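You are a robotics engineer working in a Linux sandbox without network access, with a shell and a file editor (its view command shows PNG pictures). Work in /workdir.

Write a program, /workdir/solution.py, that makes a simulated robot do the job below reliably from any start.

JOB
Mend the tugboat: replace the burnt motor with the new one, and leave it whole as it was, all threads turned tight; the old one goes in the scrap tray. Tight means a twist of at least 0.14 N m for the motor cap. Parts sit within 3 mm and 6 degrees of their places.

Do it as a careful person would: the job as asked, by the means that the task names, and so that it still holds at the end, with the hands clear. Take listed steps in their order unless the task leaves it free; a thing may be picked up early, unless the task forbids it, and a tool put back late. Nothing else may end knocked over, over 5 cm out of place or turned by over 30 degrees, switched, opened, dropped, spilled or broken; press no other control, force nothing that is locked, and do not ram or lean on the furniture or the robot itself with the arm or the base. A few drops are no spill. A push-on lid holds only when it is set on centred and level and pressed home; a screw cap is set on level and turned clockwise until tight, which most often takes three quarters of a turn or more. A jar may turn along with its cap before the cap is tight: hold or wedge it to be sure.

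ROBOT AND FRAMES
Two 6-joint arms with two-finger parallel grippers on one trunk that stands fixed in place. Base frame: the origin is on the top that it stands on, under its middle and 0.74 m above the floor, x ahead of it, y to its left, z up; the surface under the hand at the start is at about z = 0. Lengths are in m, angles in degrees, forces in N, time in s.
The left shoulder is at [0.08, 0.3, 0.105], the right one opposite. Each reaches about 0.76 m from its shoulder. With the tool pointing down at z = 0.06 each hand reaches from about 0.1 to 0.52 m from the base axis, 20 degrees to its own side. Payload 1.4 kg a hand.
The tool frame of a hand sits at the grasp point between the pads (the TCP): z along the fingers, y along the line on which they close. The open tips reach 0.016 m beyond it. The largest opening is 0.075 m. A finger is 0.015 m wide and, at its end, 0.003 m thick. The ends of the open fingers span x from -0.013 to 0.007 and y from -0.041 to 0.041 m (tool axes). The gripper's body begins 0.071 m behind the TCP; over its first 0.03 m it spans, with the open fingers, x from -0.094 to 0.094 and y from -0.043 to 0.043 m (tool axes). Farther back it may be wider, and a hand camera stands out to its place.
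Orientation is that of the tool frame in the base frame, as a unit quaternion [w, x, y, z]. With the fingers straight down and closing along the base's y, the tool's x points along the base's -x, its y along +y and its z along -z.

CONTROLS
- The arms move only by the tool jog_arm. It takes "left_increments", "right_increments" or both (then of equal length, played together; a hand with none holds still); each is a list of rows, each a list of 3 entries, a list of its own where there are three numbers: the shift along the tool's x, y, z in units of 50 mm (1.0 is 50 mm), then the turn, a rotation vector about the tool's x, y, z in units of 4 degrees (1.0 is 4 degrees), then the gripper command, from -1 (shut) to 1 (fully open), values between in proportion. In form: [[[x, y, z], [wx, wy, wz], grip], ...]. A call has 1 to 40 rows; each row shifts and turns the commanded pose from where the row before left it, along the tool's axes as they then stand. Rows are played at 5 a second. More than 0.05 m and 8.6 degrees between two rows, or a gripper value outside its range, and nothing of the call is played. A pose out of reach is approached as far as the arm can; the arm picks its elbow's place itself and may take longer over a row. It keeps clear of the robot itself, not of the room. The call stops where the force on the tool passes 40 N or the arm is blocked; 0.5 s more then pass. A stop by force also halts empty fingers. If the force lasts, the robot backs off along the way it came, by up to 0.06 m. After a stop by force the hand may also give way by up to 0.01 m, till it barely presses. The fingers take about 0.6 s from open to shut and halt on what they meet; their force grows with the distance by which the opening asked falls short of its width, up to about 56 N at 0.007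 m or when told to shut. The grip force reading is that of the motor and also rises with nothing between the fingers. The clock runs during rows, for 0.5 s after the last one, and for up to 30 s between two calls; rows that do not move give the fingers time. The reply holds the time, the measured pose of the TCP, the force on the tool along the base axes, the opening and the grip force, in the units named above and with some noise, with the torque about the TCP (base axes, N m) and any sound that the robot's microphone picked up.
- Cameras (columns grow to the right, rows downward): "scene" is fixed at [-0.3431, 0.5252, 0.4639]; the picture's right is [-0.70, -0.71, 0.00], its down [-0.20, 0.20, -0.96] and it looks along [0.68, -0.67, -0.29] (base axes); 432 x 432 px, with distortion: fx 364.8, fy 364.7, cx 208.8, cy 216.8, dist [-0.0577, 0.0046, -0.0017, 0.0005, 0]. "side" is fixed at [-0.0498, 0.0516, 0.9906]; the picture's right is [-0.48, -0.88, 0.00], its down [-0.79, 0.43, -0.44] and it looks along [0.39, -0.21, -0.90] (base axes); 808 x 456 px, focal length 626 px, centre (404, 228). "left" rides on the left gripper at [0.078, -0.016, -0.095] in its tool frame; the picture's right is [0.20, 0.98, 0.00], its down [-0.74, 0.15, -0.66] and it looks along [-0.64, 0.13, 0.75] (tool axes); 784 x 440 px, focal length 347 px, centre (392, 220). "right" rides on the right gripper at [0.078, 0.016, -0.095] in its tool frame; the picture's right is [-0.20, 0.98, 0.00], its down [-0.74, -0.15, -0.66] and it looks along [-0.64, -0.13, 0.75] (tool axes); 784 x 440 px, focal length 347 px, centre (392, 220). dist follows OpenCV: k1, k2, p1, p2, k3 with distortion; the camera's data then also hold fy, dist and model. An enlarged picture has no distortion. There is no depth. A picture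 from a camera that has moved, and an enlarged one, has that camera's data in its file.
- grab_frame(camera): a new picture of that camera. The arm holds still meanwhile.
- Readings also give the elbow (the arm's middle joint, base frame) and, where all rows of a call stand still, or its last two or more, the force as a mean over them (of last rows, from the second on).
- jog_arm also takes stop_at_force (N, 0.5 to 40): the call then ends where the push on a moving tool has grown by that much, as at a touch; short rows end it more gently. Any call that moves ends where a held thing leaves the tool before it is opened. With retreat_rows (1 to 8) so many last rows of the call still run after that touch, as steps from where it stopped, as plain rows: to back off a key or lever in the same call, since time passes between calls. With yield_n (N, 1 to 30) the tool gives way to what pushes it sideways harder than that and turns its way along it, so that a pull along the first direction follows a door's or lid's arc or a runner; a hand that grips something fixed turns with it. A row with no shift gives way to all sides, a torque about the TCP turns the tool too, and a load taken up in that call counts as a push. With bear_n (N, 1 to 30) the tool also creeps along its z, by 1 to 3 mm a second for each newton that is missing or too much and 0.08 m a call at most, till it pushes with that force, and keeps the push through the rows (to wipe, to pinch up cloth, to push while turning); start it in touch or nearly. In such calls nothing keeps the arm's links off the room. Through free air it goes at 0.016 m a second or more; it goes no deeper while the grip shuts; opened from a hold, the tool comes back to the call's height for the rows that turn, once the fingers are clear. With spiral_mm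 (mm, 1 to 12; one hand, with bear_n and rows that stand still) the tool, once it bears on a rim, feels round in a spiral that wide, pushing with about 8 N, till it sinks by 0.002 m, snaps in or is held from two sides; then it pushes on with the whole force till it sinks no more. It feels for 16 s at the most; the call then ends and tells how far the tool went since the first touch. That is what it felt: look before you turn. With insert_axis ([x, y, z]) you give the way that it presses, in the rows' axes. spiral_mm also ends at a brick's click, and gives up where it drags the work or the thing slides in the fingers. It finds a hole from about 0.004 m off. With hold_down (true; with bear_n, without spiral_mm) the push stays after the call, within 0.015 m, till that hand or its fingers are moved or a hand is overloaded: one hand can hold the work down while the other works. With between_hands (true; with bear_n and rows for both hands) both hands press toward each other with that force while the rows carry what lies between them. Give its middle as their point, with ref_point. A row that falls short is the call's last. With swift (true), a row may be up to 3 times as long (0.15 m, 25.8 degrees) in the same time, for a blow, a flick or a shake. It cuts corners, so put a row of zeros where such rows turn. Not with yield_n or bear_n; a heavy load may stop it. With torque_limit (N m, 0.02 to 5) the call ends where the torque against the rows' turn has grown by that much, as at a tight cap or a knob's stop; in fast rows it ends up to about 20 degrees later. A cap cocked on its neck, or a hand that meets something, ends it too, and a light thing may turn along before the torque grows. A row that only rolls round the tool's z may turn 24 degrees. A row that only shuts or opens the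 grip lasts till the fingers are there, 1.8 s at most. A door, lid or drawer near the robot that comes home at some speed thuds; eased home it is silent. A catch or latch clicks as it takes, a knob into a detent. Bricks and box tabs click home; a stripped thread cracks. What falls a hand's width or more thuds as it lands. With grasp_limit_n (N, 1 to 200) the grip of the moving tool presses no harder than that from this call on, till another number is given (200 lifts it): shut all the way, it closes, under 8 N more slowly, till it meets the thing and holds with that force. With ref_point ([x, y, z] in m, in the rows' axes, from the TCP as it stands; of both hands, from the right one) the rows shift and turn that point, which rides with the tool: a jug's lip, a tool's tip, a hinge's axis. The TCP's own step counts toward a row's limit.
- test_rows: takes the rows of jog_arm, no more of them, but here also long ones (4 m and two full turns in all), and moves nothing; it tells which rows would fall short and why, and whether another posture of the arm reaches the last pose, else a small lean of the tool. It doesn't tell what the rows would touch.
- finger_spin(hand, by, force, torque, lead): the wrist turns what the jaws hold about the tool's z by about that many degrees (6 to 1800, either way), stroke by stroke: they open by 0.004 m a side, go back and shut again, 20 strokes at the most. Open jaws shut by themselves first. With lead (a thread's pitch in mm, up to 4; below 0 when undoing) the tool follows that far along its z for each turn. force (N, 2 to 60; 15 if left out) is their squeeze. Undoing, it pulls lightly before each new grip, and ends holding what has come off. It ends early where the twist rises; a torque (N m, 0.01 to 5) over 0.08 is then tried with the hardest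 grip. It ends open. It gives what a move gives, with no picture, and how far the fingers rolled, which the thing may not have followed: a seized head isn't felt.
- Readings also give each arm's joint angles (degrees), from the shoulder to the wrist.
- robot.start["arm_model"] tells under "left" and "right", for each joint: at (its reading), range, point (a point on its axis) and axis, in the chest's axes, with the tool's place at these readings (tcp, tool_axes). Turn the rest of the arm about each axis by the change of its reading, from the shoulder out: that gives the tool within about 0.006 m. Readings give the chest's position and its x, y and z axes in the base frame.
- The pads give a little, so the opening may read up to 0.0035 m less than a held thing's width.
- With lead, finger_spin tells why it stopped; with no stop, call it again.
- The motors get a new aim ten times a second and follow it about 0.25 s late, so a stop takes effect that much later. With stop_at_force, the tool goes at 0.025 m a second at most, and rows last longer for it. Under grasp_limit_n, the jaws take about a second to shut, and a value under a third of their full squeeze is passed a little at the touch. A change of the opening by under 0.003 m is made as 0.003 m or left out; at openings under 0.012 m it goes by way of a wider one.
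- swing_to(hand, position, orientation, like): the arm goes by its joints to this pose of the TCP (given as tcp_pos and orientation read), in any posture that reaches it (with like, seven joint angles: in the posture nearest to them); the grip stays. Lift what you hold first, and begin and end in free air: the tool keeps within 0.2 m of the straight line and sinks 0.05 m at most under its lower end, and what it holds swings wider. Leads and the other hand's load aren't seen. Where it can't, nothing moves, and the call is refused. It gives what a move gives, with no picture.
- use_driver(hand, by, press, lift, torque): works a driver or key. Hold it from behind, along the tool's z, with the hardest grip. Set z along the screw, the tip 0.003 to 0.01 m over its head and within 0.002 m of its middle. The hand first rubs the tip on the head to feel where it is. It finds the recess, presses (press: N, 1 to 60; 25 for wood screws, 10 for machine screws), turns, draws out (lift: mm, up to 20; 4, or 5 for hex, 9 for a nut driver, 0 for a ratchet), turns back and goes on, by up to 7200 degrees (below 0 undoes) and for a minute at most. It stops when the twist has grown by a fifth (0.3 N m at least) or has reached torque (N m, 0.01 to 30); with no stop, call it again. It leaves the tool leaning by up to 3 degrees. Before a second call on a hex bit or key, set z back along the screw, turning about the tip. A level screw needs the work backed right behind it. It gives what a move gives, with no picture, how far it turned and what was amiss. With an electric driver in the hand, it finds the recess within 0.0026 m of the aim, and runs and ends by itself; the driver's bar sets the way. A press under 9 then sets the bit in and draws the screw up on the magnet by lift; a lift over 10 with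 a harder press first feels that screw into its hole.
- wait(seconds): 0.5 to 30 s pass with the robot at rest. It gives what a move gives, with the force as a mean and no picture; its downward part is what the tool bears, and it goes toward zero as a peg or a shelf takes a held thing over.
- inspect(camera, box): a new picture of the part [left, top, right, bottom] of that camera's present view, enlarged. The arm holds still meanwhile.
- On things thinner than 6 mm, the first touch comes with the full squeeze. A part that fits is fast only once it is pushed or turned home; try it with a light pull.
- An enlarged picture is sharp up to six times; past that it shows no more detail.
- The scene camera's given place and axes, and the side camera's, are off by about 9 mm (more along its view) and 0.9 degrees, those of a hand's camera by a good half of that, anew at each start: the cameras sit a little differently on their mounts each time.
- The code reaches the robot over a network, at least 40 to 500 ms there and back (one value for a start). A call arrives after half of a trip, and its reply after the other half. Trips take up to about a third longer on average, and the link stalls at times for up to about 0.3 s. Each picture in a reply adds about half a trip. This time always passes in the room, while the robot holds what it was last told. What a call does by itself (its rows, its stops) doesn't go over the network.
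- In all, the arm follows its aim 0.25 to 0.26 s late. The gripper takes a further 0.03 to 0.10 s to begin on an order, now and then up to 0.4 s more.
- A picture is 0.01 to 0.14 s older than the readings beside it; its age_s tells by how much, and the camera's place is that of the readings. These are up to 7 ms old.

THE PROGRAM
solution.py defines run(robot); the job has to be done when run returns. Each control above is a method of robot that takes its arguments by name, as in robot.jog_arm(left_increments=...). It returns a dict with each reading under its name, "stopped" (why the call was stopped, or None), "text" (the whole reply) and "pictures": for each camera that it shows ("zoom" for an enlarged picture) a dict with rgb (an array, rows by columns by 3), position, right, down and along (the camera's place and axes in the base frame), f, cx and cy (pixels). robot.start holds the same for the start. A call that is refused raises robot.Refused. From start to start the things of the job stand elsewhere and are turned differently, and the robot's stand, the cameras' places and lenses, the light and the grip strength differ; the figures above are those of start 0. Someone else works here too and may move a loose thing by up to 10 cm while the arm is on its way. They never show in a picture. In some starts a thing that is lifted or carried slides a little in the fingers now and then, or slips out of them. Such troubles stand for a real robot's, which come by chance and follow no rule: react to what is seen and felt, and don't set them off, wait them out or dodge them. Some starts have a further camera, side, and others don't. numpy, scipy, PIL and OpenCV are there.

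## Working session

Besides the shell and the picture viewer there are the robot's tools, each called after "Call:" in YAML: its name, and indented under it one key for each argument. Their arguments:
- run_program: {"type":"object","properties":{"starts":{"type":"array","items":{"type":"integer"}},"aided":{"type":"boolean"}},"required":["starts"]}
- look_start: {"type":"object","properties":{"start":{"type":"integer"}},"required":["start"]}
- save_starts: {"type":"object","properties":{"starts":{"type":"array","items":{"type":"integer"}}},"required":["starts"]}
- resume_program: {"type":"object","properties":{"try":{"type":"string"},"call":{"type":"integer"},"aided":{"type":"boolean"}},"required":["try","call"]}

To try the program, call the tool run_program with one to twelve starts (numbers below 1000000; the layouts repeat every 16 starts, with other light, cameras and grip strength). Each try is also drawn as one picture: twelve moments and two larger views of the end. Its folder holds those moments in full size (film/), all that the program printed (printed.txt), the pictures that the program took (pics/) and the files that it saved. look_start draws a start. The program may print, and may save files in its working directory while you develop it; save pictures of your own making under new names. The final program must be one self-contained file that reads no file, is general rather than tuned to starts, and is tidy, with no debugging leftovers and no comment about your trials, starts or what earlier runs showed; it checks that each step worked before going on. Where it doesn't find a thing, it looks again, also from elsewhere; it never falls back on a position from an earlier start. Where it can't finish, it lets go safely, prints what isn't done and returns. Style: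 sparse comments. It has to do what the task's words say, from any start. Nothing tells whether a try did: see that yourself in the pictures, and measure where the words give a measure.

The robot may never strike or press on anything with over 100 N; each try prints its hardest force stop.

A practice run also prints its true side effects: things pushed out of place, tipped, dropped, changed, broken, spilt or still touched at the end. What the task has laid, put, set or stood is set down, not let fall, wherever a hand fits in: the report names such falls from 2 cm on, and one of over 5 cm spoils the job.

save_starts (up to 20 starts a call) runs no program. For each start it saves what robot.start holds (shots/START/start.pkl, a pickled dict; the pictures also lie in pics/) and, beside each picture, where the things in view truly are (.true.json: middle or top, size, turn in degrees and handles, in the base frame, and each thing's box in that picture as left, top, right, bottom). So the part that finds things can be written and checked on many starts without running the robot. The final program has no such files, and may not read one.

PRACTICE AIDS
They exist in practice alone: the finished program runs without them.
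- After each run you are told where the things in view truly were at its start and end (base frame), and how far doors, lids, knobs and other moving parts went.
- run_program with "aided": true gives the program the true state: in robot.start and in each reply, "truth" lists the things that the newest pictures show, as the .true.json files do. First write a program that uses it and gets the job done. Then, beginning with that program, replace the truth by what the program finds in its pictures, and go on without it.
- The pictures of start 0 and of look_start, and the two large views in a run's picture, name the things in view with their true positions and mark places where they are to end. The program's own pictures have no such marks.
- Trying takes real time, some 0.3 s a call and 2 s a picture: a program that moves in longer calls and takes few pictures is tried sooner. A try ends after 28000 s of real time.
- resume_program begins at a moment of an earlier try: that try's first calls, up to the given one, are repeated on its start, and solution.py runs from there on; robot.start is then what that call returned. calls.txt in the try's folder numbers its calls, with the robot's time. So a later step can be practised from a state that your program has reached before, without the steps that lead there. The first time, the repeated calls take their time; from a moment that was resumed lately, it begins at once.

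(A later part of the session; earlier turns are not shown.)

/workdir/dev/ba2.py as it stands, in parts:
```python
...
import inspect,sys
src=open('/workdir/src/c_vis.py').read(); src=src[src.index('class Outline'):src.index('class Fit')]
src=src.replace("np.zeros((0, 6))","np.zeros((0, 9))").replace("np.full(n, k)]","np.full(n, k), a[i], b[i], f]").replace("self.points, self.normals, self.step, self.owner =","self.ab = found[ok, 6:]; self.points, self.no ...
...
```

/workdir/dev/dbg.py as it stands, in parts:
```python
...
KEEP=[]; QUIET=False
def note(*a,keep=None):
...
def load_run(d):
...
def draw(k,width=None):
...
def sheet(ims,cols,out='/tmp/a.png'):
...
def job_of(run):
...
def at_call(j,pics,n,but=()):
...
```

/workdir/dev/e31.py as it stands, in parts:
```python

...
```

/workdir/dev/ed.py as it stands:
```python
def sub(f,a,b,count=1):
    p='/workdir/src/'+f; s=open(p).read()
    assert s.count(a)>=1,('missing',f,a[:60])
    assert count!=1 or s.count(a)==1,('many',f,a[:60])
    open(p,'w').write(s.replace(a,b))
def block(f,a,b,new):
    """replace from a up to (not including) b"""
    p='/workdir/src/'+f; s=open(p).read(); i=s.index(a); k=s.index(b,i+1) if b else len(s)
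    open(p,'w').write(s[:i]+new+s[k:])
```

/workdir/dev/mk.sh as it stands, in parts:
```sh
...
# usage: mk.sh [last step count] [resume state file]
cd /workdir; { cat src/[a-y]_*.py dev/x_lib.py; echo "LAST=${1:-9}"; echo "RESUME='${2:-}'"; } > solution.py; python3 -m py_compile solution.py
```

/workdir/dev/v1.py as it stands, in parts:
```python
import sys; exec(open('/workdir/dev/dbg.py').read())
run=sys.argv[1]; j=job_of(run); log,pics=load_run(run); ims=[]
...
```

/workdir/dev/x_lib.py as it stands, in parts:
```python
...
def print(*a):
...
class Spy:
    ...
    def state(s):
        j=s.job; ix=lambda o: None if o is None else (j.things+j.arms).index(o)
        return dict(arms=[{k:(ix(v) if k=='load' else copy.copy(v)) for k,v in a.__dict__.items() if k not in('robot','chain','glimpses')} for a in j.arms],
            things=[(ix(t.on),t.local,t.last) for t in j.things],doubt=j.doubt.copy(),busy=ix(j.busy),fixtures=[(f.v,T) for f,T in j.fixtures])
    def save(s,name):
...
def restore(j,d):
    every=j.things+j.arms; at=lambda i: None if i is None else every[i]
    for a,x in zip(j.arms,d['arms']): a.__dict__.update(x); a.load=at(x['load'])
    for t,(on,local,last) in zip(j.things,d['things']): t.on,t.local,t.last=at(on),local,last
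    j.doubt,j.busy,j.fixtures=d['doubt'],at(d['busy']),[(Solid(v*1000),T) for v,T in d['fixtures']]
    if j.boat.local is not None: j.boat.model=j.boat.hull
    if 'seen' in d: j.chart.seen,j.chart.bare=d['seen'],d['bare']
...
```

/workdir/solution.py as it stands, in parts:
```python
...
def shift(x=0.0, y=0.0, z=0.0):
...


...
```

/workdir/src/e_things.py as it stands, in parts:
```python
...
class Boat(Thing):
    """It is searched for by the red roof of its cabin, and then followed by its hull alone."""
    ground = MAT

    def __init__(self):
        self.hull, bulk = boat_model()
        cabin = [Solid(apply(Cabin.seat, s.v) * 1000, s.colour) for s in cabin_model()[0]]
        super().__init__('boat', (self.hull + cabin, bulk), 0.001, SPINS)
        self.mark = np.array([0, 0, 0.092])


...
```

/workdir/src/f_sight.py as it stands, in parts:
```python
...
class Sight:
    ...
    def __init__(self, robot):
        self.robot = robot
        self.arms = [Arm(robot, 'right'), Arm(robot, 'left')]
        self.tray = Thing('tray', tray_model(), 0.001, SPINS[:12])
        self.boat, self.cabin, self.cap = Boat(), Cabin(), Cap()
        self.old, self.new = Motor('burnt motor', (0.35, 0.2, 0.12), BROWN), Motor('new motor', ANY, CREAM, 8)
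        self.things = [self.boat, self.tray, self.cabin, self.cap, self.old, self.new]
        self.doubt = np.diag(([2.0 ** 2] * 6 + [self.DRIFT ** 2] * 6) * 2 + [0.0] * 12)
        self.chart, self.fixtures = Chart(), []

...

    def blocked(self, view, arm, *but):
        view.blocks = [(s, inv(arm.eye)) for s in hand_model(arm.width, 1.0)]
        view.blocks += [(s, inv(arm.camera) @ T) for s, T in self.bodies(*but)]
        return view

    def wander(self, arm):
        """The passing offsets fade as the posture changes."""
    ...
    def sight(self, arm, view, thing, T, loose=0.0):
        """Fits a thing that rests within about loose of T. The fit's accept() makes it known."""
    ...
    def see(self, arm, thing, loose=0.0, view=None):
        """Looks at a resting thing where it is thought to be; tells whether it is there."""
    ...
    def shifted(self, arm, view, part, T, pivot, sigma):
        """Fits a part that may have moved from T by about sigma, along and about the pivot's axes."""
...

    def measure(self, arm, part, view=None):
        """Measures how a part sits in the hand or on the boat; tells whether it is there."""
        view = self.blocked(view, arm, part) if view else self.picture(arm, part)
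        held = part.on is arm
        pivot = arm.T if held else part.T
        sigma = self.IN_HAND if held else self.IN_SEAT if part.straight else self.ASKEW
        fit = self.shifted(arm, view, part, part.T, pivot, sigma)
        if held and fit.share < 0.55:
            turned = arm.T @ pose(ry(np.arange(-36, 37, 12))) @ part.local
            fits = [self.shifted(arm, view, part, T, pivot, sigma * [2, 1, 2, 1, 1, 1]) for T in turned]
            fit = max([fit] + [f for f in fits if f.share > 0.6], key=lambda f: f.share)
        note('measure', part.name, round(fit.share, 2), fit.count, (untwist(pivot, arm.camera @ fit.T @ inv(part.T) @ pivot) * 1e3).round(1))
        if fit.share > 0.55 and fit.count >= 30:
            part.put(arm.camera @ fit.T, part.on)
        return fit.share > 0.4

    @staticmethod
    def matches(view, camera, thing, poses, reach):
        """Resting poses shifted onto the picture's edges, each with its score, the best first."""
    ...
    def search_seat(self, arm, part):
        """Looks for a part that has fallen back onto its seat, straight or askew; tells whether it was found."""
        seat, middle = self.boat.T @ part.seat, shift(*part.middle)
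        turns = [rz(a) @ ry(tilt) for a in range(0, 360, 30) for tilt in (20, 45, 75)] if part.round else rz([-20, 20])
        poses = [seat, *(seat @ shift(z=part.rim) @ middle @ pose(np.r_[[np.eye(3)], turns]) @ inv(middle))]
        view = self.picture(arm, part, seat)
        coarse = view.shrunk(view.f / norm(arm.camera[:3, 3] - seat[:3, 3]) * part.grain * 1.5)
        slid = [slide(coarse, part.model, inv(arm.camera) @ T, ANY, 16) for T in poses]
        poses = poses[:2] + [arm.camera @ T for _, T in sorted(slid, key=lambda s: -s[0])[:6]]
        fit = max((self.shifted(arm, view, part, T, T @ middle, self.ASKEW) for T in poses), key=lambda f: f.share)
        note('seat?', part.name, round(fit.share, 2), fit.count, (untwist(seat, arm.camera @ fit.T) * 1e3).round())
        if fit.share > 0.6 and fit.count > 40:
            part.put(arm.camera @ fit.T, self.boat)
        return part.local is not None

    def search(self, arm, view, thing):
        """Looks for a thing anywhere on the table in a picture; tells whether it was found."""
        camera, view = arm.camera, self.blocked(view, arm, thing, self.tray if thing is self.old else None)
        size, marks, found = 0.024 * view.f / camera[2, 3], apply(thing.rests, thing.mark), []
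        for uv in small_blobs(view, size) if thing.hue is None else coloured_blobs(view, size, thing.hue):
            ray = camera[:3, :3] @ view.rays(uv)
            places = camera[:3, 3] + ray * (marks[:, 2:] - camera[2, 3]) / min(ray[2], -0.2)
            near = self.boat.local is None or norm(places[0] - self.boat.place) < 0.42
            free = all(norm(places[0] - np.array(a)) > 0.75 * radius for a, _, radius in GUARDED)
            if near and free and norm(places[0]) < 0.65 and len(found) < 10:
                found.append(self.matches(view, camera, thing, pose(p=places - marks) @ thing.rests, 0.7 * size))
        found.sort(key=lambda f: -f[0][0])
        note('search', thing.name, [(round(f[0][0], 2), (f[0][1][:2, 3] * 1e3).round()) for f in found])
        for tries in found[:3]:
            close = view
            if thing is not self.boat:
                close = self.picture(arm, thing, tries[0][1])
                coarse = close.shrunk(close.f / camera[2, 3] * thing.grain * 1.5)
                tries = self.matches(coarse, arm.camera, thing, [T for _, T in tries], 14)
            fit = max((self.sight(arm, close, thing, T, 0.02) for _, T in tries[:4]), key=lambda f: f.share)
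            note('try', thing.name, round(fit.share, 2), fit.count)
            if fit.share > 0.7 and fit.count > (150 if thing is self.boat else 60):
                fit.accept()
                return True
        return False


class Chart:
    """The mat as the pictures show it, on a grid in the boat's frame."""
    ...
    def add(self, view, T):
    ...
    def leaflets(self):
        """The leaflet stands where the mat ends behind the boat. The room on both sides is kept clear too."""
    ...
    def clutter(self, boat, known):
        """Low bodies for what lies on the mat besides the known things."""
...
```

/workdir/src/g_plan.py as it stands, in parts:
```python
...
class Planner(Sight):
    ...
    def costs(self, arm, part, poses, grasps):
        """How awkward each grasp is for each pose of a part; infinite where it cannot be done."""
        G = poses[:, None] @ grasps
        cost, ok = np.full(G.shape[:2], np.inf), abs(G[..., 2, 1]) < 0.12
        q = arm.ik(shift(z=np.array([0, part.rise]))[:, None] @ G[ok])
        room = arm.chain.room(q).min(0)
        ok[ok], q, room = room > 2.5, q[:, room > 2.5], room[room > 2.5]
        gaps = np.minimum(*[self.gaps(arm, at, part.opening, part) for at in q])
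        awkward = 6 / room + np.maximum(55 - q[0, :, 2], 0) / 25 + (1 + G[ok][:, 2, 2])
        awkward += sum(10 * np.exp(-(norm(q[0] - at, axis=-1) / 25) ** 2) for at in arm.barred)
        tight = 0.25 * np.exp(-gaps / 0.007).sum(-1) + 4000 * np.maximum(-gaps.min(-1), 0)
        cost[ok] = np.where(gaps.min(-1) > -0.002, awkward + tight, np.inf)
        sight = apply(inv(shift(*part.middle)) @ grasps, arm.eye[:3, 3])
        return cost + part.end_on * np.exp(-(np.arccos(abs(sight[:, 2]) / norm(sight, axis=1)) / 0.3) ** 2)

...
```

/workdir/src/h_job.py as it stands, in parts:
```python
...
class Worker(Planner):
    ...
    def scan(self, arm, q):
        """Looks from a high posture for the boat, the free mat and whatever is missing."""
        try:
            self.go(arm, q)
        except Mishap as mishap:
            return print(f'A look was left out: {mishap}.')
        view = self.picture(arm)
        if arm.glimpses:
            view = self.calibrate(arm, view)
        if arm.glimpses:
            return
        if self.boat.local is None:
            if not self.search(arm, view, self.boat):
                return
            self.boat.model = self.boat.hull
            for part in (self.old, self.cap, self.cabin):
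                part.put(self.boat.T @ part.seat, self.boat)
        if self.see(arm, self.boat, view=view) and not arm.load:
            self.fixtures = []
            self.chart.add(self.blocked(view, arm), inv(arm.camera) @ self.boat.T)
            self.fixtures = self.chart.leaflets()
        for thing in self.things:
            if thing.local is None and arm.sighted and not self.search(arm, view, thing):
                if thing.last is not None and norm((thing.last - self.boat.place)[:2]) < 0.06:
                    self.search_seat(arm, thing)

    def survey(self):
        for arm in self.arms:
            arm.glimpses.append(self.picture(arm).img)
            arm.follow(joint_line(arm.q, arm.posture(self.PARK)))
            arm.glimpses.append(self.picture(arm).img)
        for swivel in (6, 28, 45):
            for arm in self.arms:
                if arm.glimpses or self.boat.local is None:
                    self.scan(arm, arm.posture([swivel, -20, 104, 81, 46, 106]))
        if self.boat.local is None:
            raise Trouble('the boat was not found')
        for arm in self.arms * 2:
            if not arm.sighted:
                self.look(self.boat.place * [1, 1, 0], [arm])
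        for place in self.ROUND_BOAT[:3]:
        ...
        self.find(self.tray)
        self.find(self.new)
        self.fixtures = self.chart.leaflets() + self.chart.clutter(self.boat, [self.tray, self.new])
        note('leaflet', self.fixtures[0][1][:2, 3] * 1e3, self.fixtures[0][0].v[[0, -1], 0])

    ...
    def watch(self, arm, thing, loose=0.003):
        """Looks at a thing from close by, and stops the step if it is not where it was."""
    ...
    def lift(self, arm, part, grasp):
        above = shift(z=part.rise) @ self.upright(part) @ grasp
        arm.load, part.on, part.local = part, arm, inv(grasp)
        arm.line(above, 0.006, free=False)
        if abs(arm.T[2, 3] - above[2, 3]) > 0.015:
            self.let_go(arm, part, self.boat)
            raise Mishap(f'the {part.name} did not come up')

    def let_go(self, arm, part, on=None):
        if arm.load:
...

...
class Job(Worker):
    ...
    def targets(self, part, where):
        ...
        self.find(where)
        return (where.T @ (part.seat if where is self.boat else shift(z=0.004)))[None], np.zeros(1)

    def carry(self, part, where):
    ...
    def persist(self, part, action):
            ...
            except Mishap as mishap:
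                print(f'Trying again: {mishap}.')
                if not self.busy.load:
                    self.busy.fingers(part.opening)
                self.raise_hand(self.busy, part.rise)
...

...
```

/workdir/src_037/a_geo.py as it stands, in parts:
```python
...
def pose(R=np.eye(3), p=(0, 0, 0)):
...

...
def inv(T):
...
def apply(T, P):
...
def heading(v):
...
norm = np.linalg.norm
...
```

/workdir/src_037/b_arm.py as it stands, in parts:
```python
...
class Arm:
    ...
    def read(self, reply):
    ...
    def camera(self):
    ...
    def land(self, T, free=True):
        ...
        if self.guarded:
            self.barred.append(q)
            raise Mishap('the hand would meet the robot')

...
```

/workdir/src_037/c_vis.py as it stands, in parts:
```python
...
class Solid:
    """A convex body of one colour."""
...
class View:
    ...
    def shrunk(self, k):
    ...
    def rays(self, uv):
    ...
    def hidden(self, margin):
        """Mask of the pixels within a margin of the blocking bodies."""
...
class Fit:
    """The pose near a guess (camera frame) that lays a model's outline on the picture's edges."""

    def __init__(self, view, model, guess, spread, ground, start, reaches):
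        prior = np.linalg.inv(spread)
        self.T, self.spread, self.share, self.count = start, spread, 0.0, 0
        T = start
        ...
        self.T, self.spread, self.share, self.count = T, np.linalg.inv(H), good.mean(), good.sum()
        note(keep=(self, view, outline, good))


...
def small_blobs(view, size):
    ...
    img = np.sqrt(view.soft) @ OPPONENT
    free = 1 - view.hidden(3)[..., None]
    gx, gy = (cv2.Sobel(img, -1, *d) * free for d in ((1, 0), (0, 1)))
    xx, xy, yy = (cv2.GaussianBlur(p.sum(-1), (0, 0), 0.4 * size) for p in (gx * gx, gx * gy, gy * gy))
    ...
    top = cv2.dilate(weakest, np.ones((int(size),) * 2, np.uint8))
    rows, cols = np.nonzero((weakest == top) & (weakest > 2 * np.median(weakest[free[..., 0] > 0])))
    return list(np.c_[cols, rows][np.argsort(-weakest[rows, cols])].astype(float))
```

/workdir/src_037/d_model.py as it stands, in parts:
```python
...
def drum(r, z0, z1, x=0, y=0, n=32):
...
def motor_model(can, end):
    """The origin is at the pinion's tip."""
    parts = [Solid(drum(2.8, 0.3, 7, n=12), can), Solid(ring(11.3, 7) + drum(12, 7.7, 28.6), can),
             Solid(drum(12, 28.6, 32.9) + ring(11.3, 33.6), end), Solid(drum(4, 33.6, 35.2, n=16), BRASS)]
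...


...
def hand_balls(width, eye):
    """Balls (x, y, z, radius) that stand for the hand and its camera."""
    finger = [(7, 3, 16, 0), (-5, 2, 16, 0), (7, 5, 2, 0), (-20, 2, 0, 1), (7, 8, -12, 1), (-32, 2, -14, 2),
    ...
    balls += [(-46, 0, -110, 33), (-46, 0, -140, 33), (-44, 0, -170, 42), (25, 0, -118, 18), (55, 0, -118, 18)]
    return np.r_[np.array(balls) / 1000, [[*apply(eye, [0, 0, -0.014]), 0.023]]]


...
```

View /tmp/a.png

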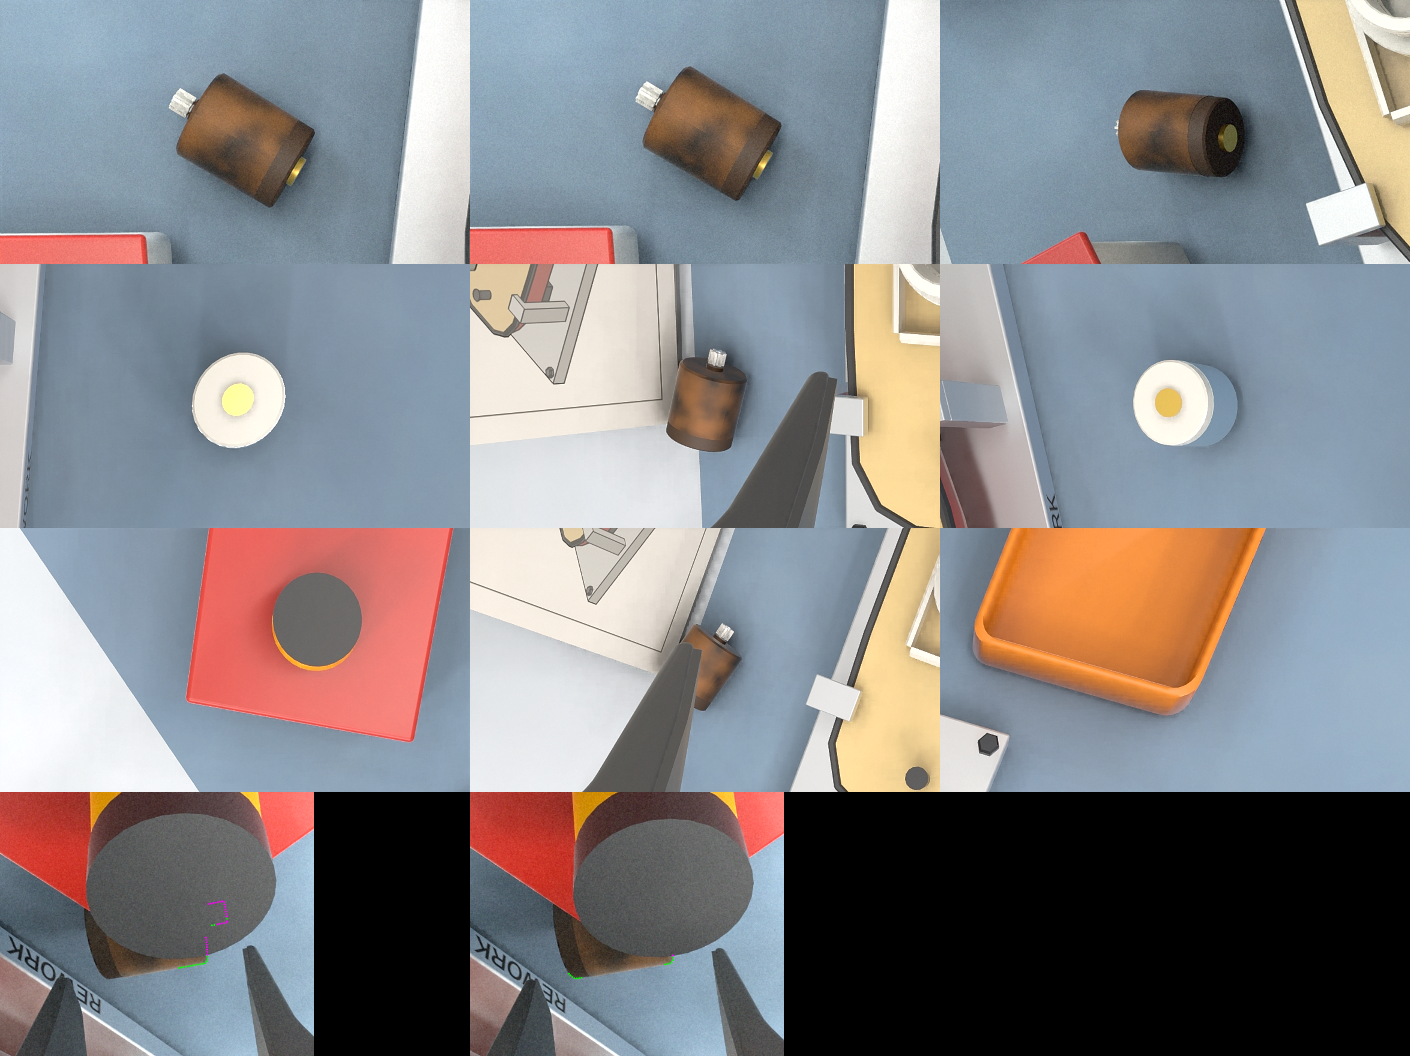

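```bash
cd /workdir; python3 - <<'E'
exec(open('dev/ed.py').read())
sub('d_model.py','''    return np.r_[np.array(balls) / 1000, [[*apply(eye, [0, 0, -0.014]), 0.023]]]''','''    sight = [[*eye[:3, 3] * k, 0.003] for k in (0.3, 0.5, 0.7)]
    return np.r_[np.array(balls) / 1000, sight, [[*apply(eye, [0, 0, -0.014]), 0.023]]]''')
sub('d_model.py','that stand for the hand and its camera."""','that stand for the hand, its camera and its line of sight."""')
sub('d_model.py','Solid(drum(2.8, 0.3, 7, n=12), can)','Solid(drum(2.8, 0.3, 7, n=12))')
sub('c_vis.py','''    free = 1 - view.hidden(3)[..., None]
    gx, gy = (cv2.Sobel(img, -1, *d) * free for d in ((1, 0), (0, 1)))''','''    free = view.hidden(3) == 0
    gx, gy = (cv2.Sobel(img, -1, *d) * free[..., None] for d in ((1, 0), (0, 1)))''')
sub('c_vis.py','''(weakest == top) & (weakest > 2 * np.median(weakest[free[..., 0] > 0])))''','''free & (weakest == top) & (weakest > 2 * np.median(np.r_[0, weakest[free]])))''')
sub('e_things.py','"""It is searched for by the red roof of its cabin, and then followed by its hull alone."""','"""Its cabin belongs to its model until that is lifted off."""')
sub('f_sight.py','''    def blocked(self, view, arm, *but):
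''','''    def blocked(self, view, arm, *but):
        if self.boat in but and self.boat.model is not self.boat.hull:
            but += (self.cabin,)
''')
sub('h_job.py','''            self.boat.model = self.boat.hull
            for part''','''            for part''')
sub('h_job.py','''        arm.load, part.on, part.local = part, arm, inv(grasp)
''','''        arm.load, part.on, part.local, self.boat.model = part, arm, inv(grasp), self.boat.hull
''')
sub('h_job.py','''        if self.see(arm, self.boat, view=view) and not arm.load:
            self.fixtures = []
            self.chart.add(self.blocked(view, arm), inv(arm.camera) @ self.boat.T)
            self.fixtures = self.chart.leaflets()
''','''        if self.see(arm, self.boat, view=view) and not arm.load:
            self.fixtures = []
            self.chart.add(self.blocked(view, arm), inv(arm.camera) @ self.boat.T)
            self.fixtures = self.chart.leaflets() + self.clutter
''')
sub('h_job.py','''        self.fixtures = self.chart.leaflets() + self.chart.clutter(self.boat, [self.tray, self.new])
''','''        self.clutter = self.chart.clutter(self.boat, [self.tray, self.new])
        self.fixtures = self.chart.leaflets() + self.clutter
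''')
sub('f_sight.py','self.chart, self.fixtures = Chart(), []','self.chart, self.fixtures, self.clutter = Chart(), [], []')
sub('g_plan.py','sum(10 * np.exp(-(norm(q[0] - at, axis=-1) / 25) ** 2) for at in arm.barred)','sum(3 * np.exp(-(norm(q[0] - at, axis=-1) / 25) ** 2) for at in arm.barred)')
sub('b_arm.py','self.barred.append(q)','self.barred += [q, q]')
sub('h_job.py','''                print(f'Trying again: {mishap}.')
                if not self.busy.load:''','''                print(f'Trying again: {mishap}.')
                self.busy.barred.append(self.busy.q)
                if not self.busy.load:''')
for f in ('dev/x_lib.py','dev/dbg.py'):
    s=open(f).read()
    s=s.replace("if j.boat.local is not None: j.boat.model=j.boat.hull","j.boat.model=j.boat.hull if d.get('open',j.cabin.on is not j.boat or j.old.on is not j.boat) else Boat().model")
    s=s.replace("doubt=j.doubt.copy(),","doubt=j.doubt.copy(),open=j.boat.model is j.boat.hull,")
    open(f,'w').write(s)
E
python3 dev/v1.py 038_start5 18 23 28 33| cut -c1-40; cp /tmp/a.png /tmp/b.png
cat > dev/w4.py <<'E'
import sys; exec(open('/workdir/dev/dbg.py').read())
ims=[]
for run,n0,n in (('038_start22',195,196),('038_start22',201,202),('038_start22',219,220),('038_start15',228,231)):
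    j=job_of(run); log,pics=load_run(run)
    arm,view=at_call(j,pics,n0); j.wander(arm); j.see(arm,j.boat,view=view)
    close=at_call(j,pics,n)[1]
    t=[t for t in [l for l in log if l['n']==n][0]['r']['truth'] if t['name']=='burnt motor'][0]
    close=j.blocked(close,arm,j.old); camera=arm.camera
    ray=camera[:3,:3]@close.rays(close.size/2); p=camera[:3,3]+ray*(0.012-camera[2,3])/ray[2]
    poses=pose(p=p-apply(j.old.rests,j.old.mark))@j.old.rests
    coarse=close.shrunk(close.f/camera[2,3]*j.old.grain*1.5)
    tries=j.matches(coarse,camera,j.old,poses,30)
    fits=[]
    for s,T in tries[:4]:
        f=j.sight(arm,close,j.old,T,0.02); fits.append((f.share,KEEP[-1])); print(run,n,round(s,3),heading(T[:3,2]).round(),round(f.share,2),f.count)
    ims.append(draw(max(fits,key=lambda f:f[0])[1],784)[:,130:654])
sheet(ims,4)
E
python3 dev/w4.py; python3 dev/sh.py 1 0.75 /tmp/b.png /tmp/a.png; cat dev/sh.py
```

```text
18 0.9257294429708223 349 [ 2.18 -1.68  
23 0.9326424870466321 360 [ 2.18 -1.68  
28 0.9363395225464191 353 [ 2.18 -1.68  
33 0.9380281690140845 333 [ 2.18 -1.68  
see boat 0.97 530 [-0.1  0.8  0.9  0.8  1.1 -4.4]
038_start22 196 0.257 -30.0 0.64 135
038_start22 196 0.233 -15.0 0.63 134
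038_start22 196 0.227 150.0 0.61 128
038_start22 196 0.207 165.0 0.61 128
see boat 0.83 368 [-2.7 -2.   1.  -0.9  4.   6.6]
038_start22 202 0.26 -30.0 0.65 126
038_start22 202 0.24 -15.0 0.65 126
038_start22 202 0.226 150.0 0.51 104
038_start22 202 0.221 165.0 0.52 105
see boat 0.87 410 [-0.  -2.  -1.8 -8.4 -1.4  0.3]
038_start22 220 0.267 -30.0 0.7 131
038_start22 220 0.258 150.0 0.63 111
038_start22 220 0.245 -15.0 0.69 130
038_start22 220 0.239 165.0 0.63 111
see boat 0.99 467 [ 1.8  1.1  0.5  2.1 -3.4  0. ]
038_start15 231 0.275 75.0 0.54 76
038_start15 231 0.237 60.0 0.4 56
038_start15 231 0.222 90.0 0.61 85
038_start15 231 0.22 30.0 0.39 54
import sys,cv2,numpy as np
from PIL import Image
cols=int(sys.argv[1]);sc=float(sys.argv[2]);ims=[]
for f in sys.argv[3:]:
    a=np.array(Image.open(f).convert('RGB'))/255.
    a=(np.clip(a/np.percentile(a,99.5),0,1)**0.85*255).astype('uint8')
    ims.append(cv2.resize(a,None,fx=sc,fy=sc,interpolation=cv2.INTER_AREA))
h=max(i.shape[0] for i in ims);w=max(i.shape[1] for i in ims)
M=np.zeros((h*((len(ims)+cols-1)//cols),w*cols,3),'uint8')
for k,i in enumerate(ims): M[h*(k//cols):h*(k//cols)+i.shape[0],w*(k%cols):w*(k%cols)+i.shape[1]]=i
Image.fromarray(M).save('/tmp/a.png')
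```

View /tmp/a.png

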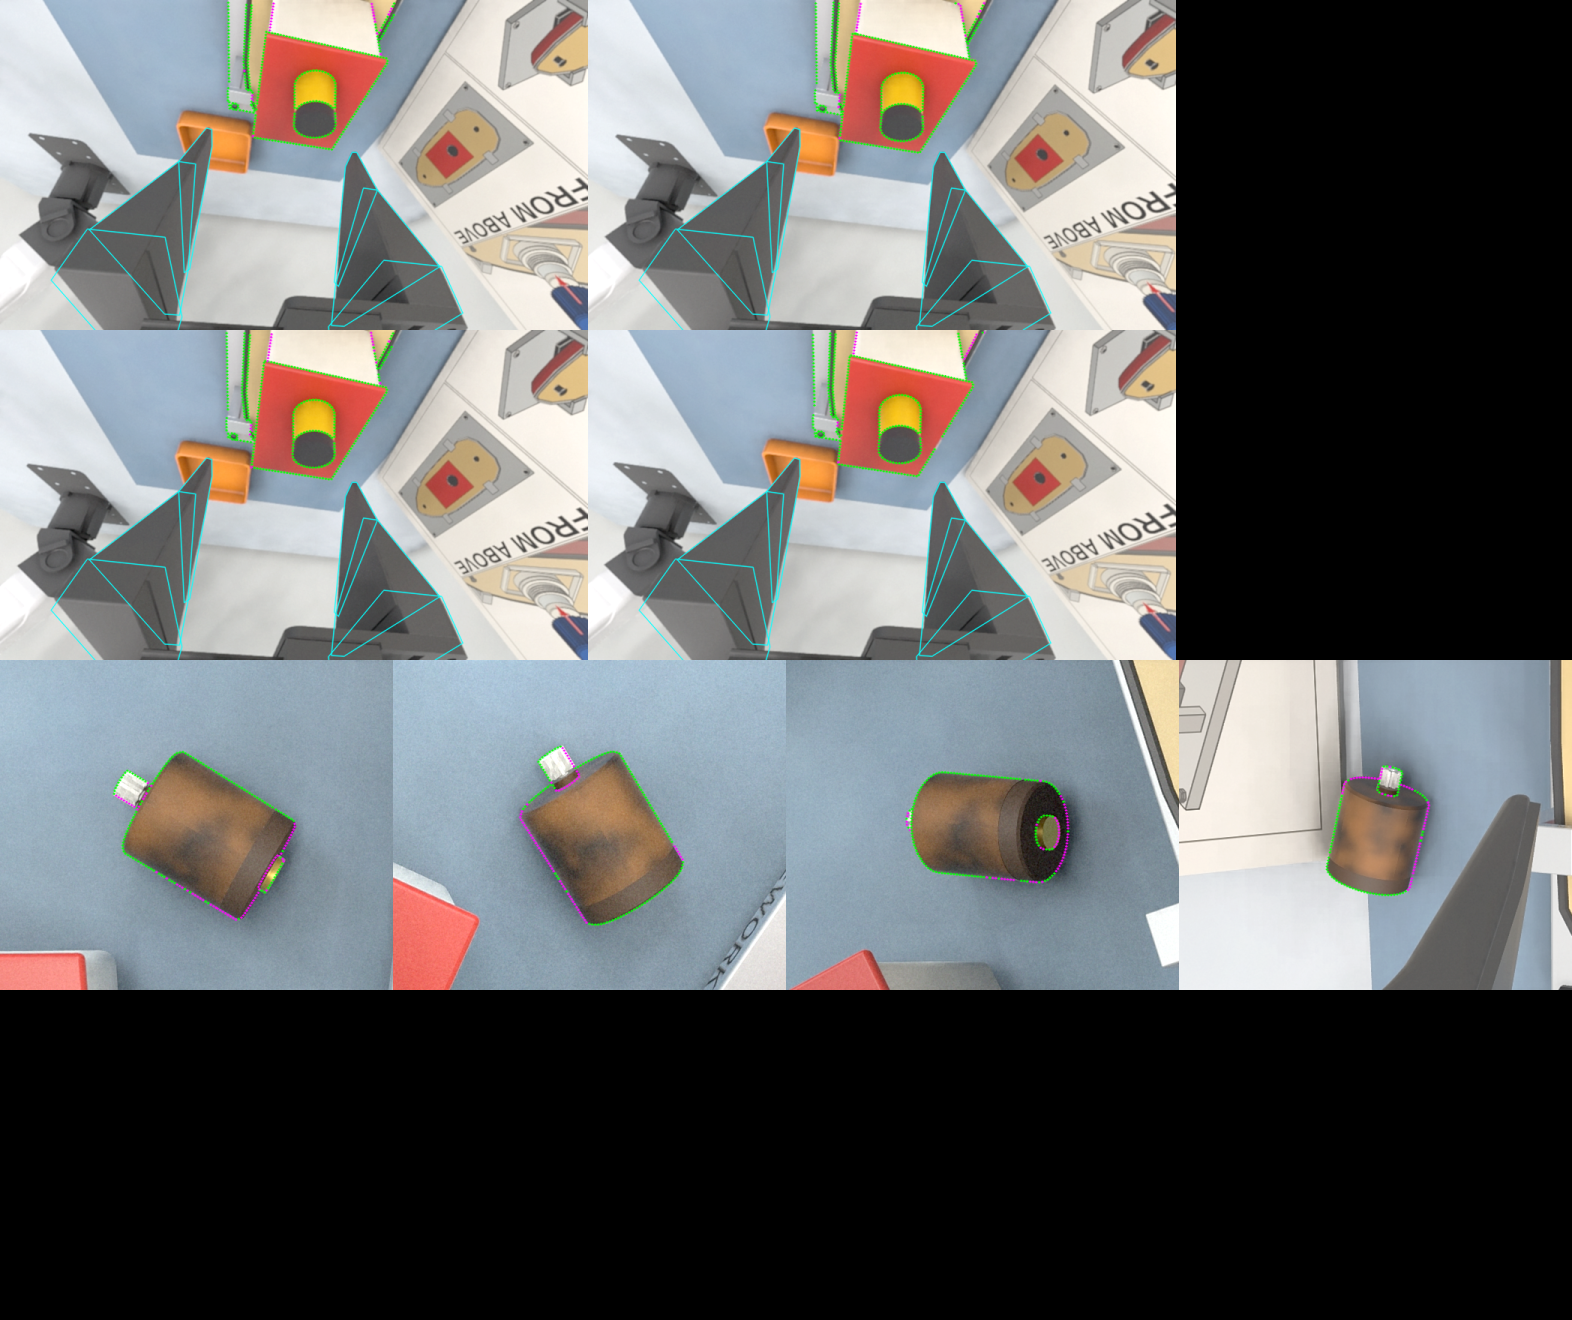

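```bash
cd /workdir; cat > dev/w5.py <<'E'
import sys; exec(open('/workdir/dev/dbg.py').read())
ims=[]
for run,n0,n in (('038_start22',195,199),('038_start22',201,205),('038_start22',213,217),('038_start15',228,232),('038_start15',234,238),('038_start15',252,256),('038_start19',221,225)):
    j=job_of(run); log,pics=load_run(run)
    for part in (j.old,j.new):
        arm,close=at_call(j,pics,n); part.local=None; part.on=None
        j.picture=lambda *a: j.blocked(close,arm,part)
        KEEP.clear(); j.search_seat(arm,part)
        k=max(KEEP[1::2],key=lambda k:k[0].share)
        ims.append(draw(k,500)[:,125:375])
sheet(ims,6)
E
python3 dev/w5.py
```

```text
seat? burnt motor 0.53 65 [  2.  -5.   0. -41. -73. -65.]
seat? new motor 0.68 113 [   1.   -5.   -7. -140.  -21.   56.]
seat? burnt motor 0.57 66 [  0.  -5.  -5. -13.  -2.  11.]
seat? new motor 0.44 85 [-1. -6.  4. 31. 25. 16.]
seat? burnt motor 0.57 67 [-3. -3. -5. -6. 16. 39.]
seat? new motor 0.62 93 [ -3.  -3. -10. -99. 103.   1.]
seat? burnt motor 0.39 60 [  2.  -7.   2. -55. -38.   3.]
seat? new motor 0.61 100 [  -1.   -9.   -2. -195.   27.    3.]
seat? burnt motor 0.58 55 [ -0.  -7.  -4. -21.   0.   9.]
seat? new motor 0.42 85 [-1. -9.  2. -4. 18. -8.]
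seat? burnt motor 0.53 51 [ -1.  -4.   1. -26. -15.  59.]
seat? new motor 0.65 83 [  -3.   -5.   -4. -132.   72.   13.]
seat? burnt motor 0.8 168 [ -11.  -15.   28. -631. 1121.  751.]
seat? new motor 0.68 169 [ -10.  -14.   25. -594. 1162.  816.]
```

View /tmp/a.png

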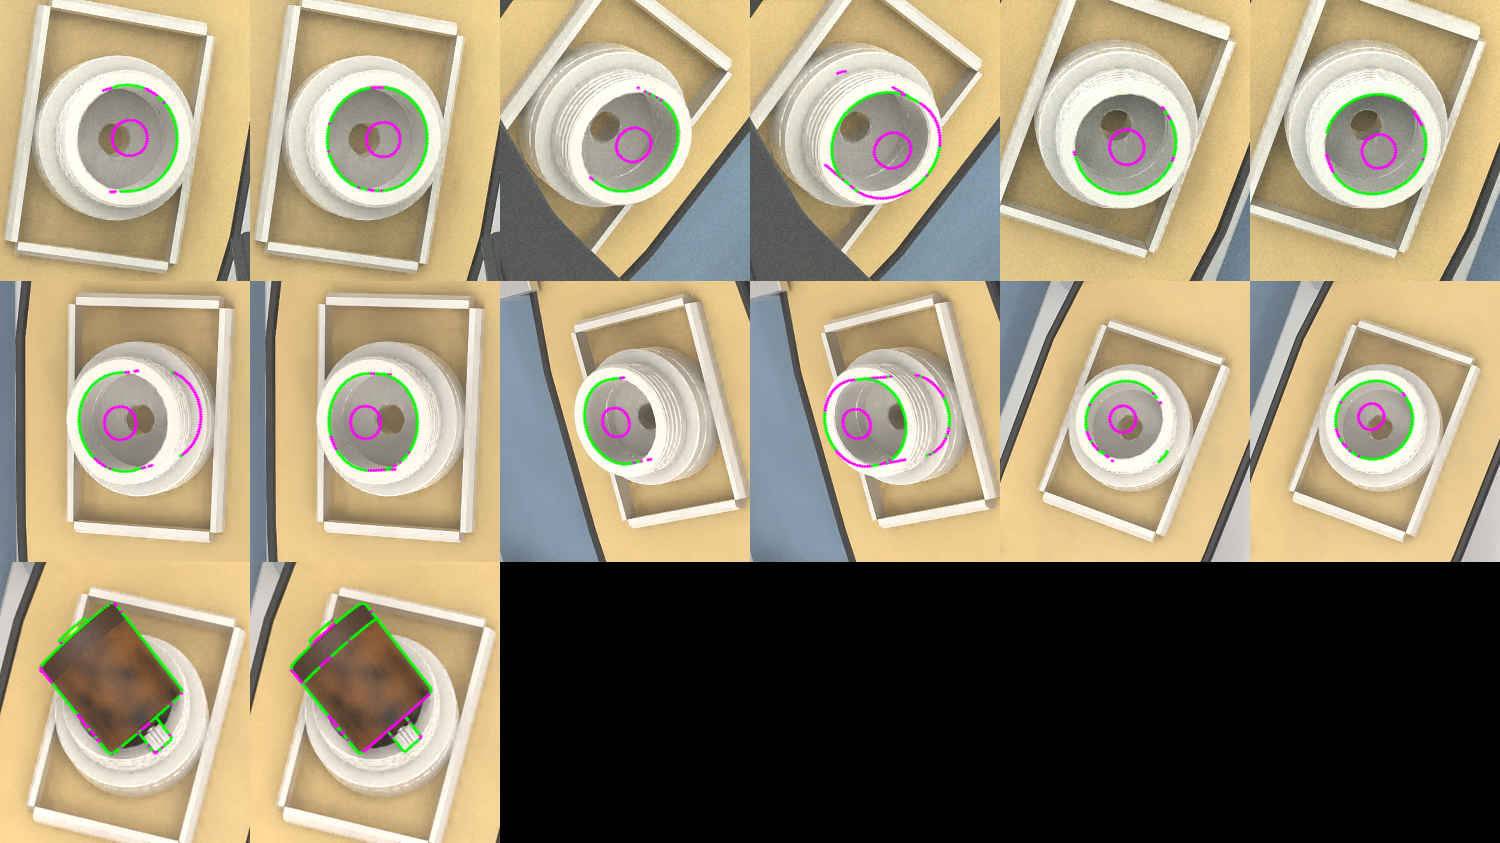

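```bash
cd /workdir; python3 - <<'E'
exec(open('dev/ed.py').read())
sub('c_vis.py','''    """The pose near a guess (camera frame) that lays a model's outline on the picture's edges."""
''','''    """The pose near a guess (camera frame) that lays a model's outline on the picture's edges, with
    the share and the count of the points that meet an edge, and whether every piece in sight has some."""
''')
sub('c_vis.py','self.T, self.spread, self.share, self.count = start, spread, 0.0, 0','self.T, self.spread, self.share, self.count, self.whole = start, spread, 0.0, 0, False')
sub('c_vis.py','''        note(keep=''','''        pieces = [good[outline.owner == k] for k in range(len(model))]
        self.least = min([p.mean() for p in pieces if len(p) >= 15], default=0)
        self.whole = all(piece.mean() > 0.2 for piece in pieces if len(piece) >= 15)
        note(keep=''')
E
cat > dev/w6.py <<'E'
import sys,re,collections; exec(open('/workdir/dev/dbg.py').read()); QUIET=True
D=collections.defaultdict(list)
for run in sys.argv[1:]:
    j=job_of(run); log,pics=load_run(run); txt=open(f'/workdir/runs/{run}/out.txt').read(); by={l['n']:l for l in log}
    for m in re.finditer(r'\[(\d+)\] measure (\D+) ([\d.]+) (\d+) ',txt):
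        k={'cabin':2,'cap':3,'burnt motor':4,'new motor':5}[m[2]]; n=int(m[1])
        if k==3 or by[n]['state']['things'][k][0]!=0: continue
        arm,view=at_call(j,pics,n); j.measure(arm,j.things[k],view); f=KEEP[-1][0]
        D[m[2]].append((round(f.least,2),round(f.share,2),run[4:]+':'+m[1]))
for k,v in D.items(): print(k,len(v),sorted(v)[:12])
E
R=$(cd runs; ls -d 033_* 034_* 037_* | grep -v start48); python3 dev/w6.py $R
```

```text
cabin 94 [(0.12, 0.94, 'start53:18'), (0.28, 0.86, 'start64:28'), (0.29, 0.82, 'start49:35'), (0.29, 0.86, 'start39:29'), (0.3, 0.87, 'start39:26'), (0.34, 0.84, 'start49:26'), (0.34, 0.86, 'start49:32'), (0.35, 0.94, 'start39:17'), (0.37, 0.86, 'start39:23'), (0.38, 0.87, 'start38:25'), (0.4, 0.86, 'start49:29'), (0.59, 0.93, 'start56:26')]
burnt motor 73 [(0.24, 0.69, 'start76:159'), (0.27, 0.7, 'start66:131'), (0.27, 0.7, 'start68:176'), (0.27, 0.74, 'start52:177'), (0.3, 0.71, 'start76:165'), (0.31, 0.7, 'start66:134'), (0.31, 0.74, 'start68:173'), (0.31, 0.75, 'start52:183'), (0.33, 0.72, 'start49:144'), (0.33, 0.72, 'start75:197'), (0.33, 0.73, 'start53:148'), (0.33, 0.73, 'start76:156')]
new motor 21 [(0.0, 0.21, 'start77:206'), (0.0, 0.25, 'start77:212'), (0.0, 0.28, 'start77:209'), (0.0, 0.3, 'start77:203'), (0.0, 0.34, 'start77:198'), (0.09, 0.28, 'start77:215'), (0.15, 0.39, 'start39:217'), (0.41, 0.81, 'start76:210'), (0.6, 0.86, 'start58:265'), (0.68, 0.9, 'start35:240'), (0.72, 0.77, 'start64:257'), (0.77, 0.78, 'start49:196')]
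```

```bash
cd /workdir; python3 - <<'E'
exec(open('dev/ed.py').read())
sub('c_vis.py','''        self.least = min([p.mean() for p in pieces if len(p) >= 15], default=0)
        self.whole = all(piece.mean() > 0.2 for piece in pieces if len(piece) >= 15)
''','''        self.whole = self.share > 0.75 or all(piece.mean() > 0.1 for piece in pieces if len(piece) >= 15)
''')
sub('f_sight.py','        return fit.share > 0.4\n','        return fit.share > 0.4 and (held or fit.whole)\n')
sub('f_sight.py','''        fit = max((self.shifted(arm, view, part, T, T @ middle, self.ASKEW) for T in poses), key=lambda f: f.share)
''','''        fit = max((self.shifted(arm, view, part, T, T @ middle, self.ASKEW) for T in poses), key=lambda f: f.share * f.whole)
''')
sub('f_sight.py','if fit.share > 0.6 and fit.count > 40:','if fit.whole and fit.share > 0.62 and fit.count > 40:')
sub('f_sight.py','if fit.share > 0.7 and fit.count > (150 if thing is self.boat else 60):','if fit.share > (0.62 if thing in (self.cap, self.old) else 0.7) and fit.count > (150 if thing is self.boat else 60):')
sub('h_job.py','''        self.let_go(arm, part, self.boat)
        self.watch(arm, part)
''','''        self.let_go(arm, part, self.boat)
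        part.local = seat @ shift(z=min(part.height, part.sunk))
        self.watch(arm, part)
''')
sub('h_job.py','''        return (where.T @ (part.seat if where is self.boat else shift(z=0.004)))[None], np.zeros(1)
''','''        poses = part.seat[None] if where is self.boat else shift(z=0.004) @ part.rests
        return where.T @ poses, 1 - poses[:, 2, 2]
''')
E
python3 dev/w5.py; dev/mk.sh; cat dev/e31.py >> solution.py; python3 -m py_compile solution.py
```

```text
seat? burnt motor 0.36 67 [    8.   -20.    26. -1528.   974.  1473.]
seat? new motor 0.68 113 [   1.   -5.   -7. -140.  -21.   56.]
seat? burnt motor 0.36 75 [  -9.  -28.   27. -950. 1355.  815.]
seat? new motor 0.3 74 [ -16.  -18.   29. -395. 1409.  418.]
seat? burnt motor 0.33 71 [ -13.   -2.   22.  -34. 1182.  -68.]
seat? new motor 0.39 101 [ -16.    7.   28.  362. 1292. -477.]
seat? burnt motor 0.25 49 [ -17.  -11.   21. -300. 1188.  369.]
seat? new motor 0.6 98 [  -1.   -9.   -2. -193.   26.   -7.]
seat? burnt motor 0.31 43 [ -18.  -15.   21. -448. 1335.  486.]
seat? new motor 0.37 74 [   0.  -20.   14. -702.  641. 1476.]
seat? burnt motor 0.28 44 [    9.   -18.    25. -1267.   764.  1758.]
seat? new motor 0.65 83 [  -3.   -5.   -4. -132.   72.   13.]
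seat? burnt motor 0.8 168 [ -11.  -15.   28. -631. 1121.  751.]
seat? new motor 0.68 169 [ -10.  -14.   25. -594. 1162.  816.]
```

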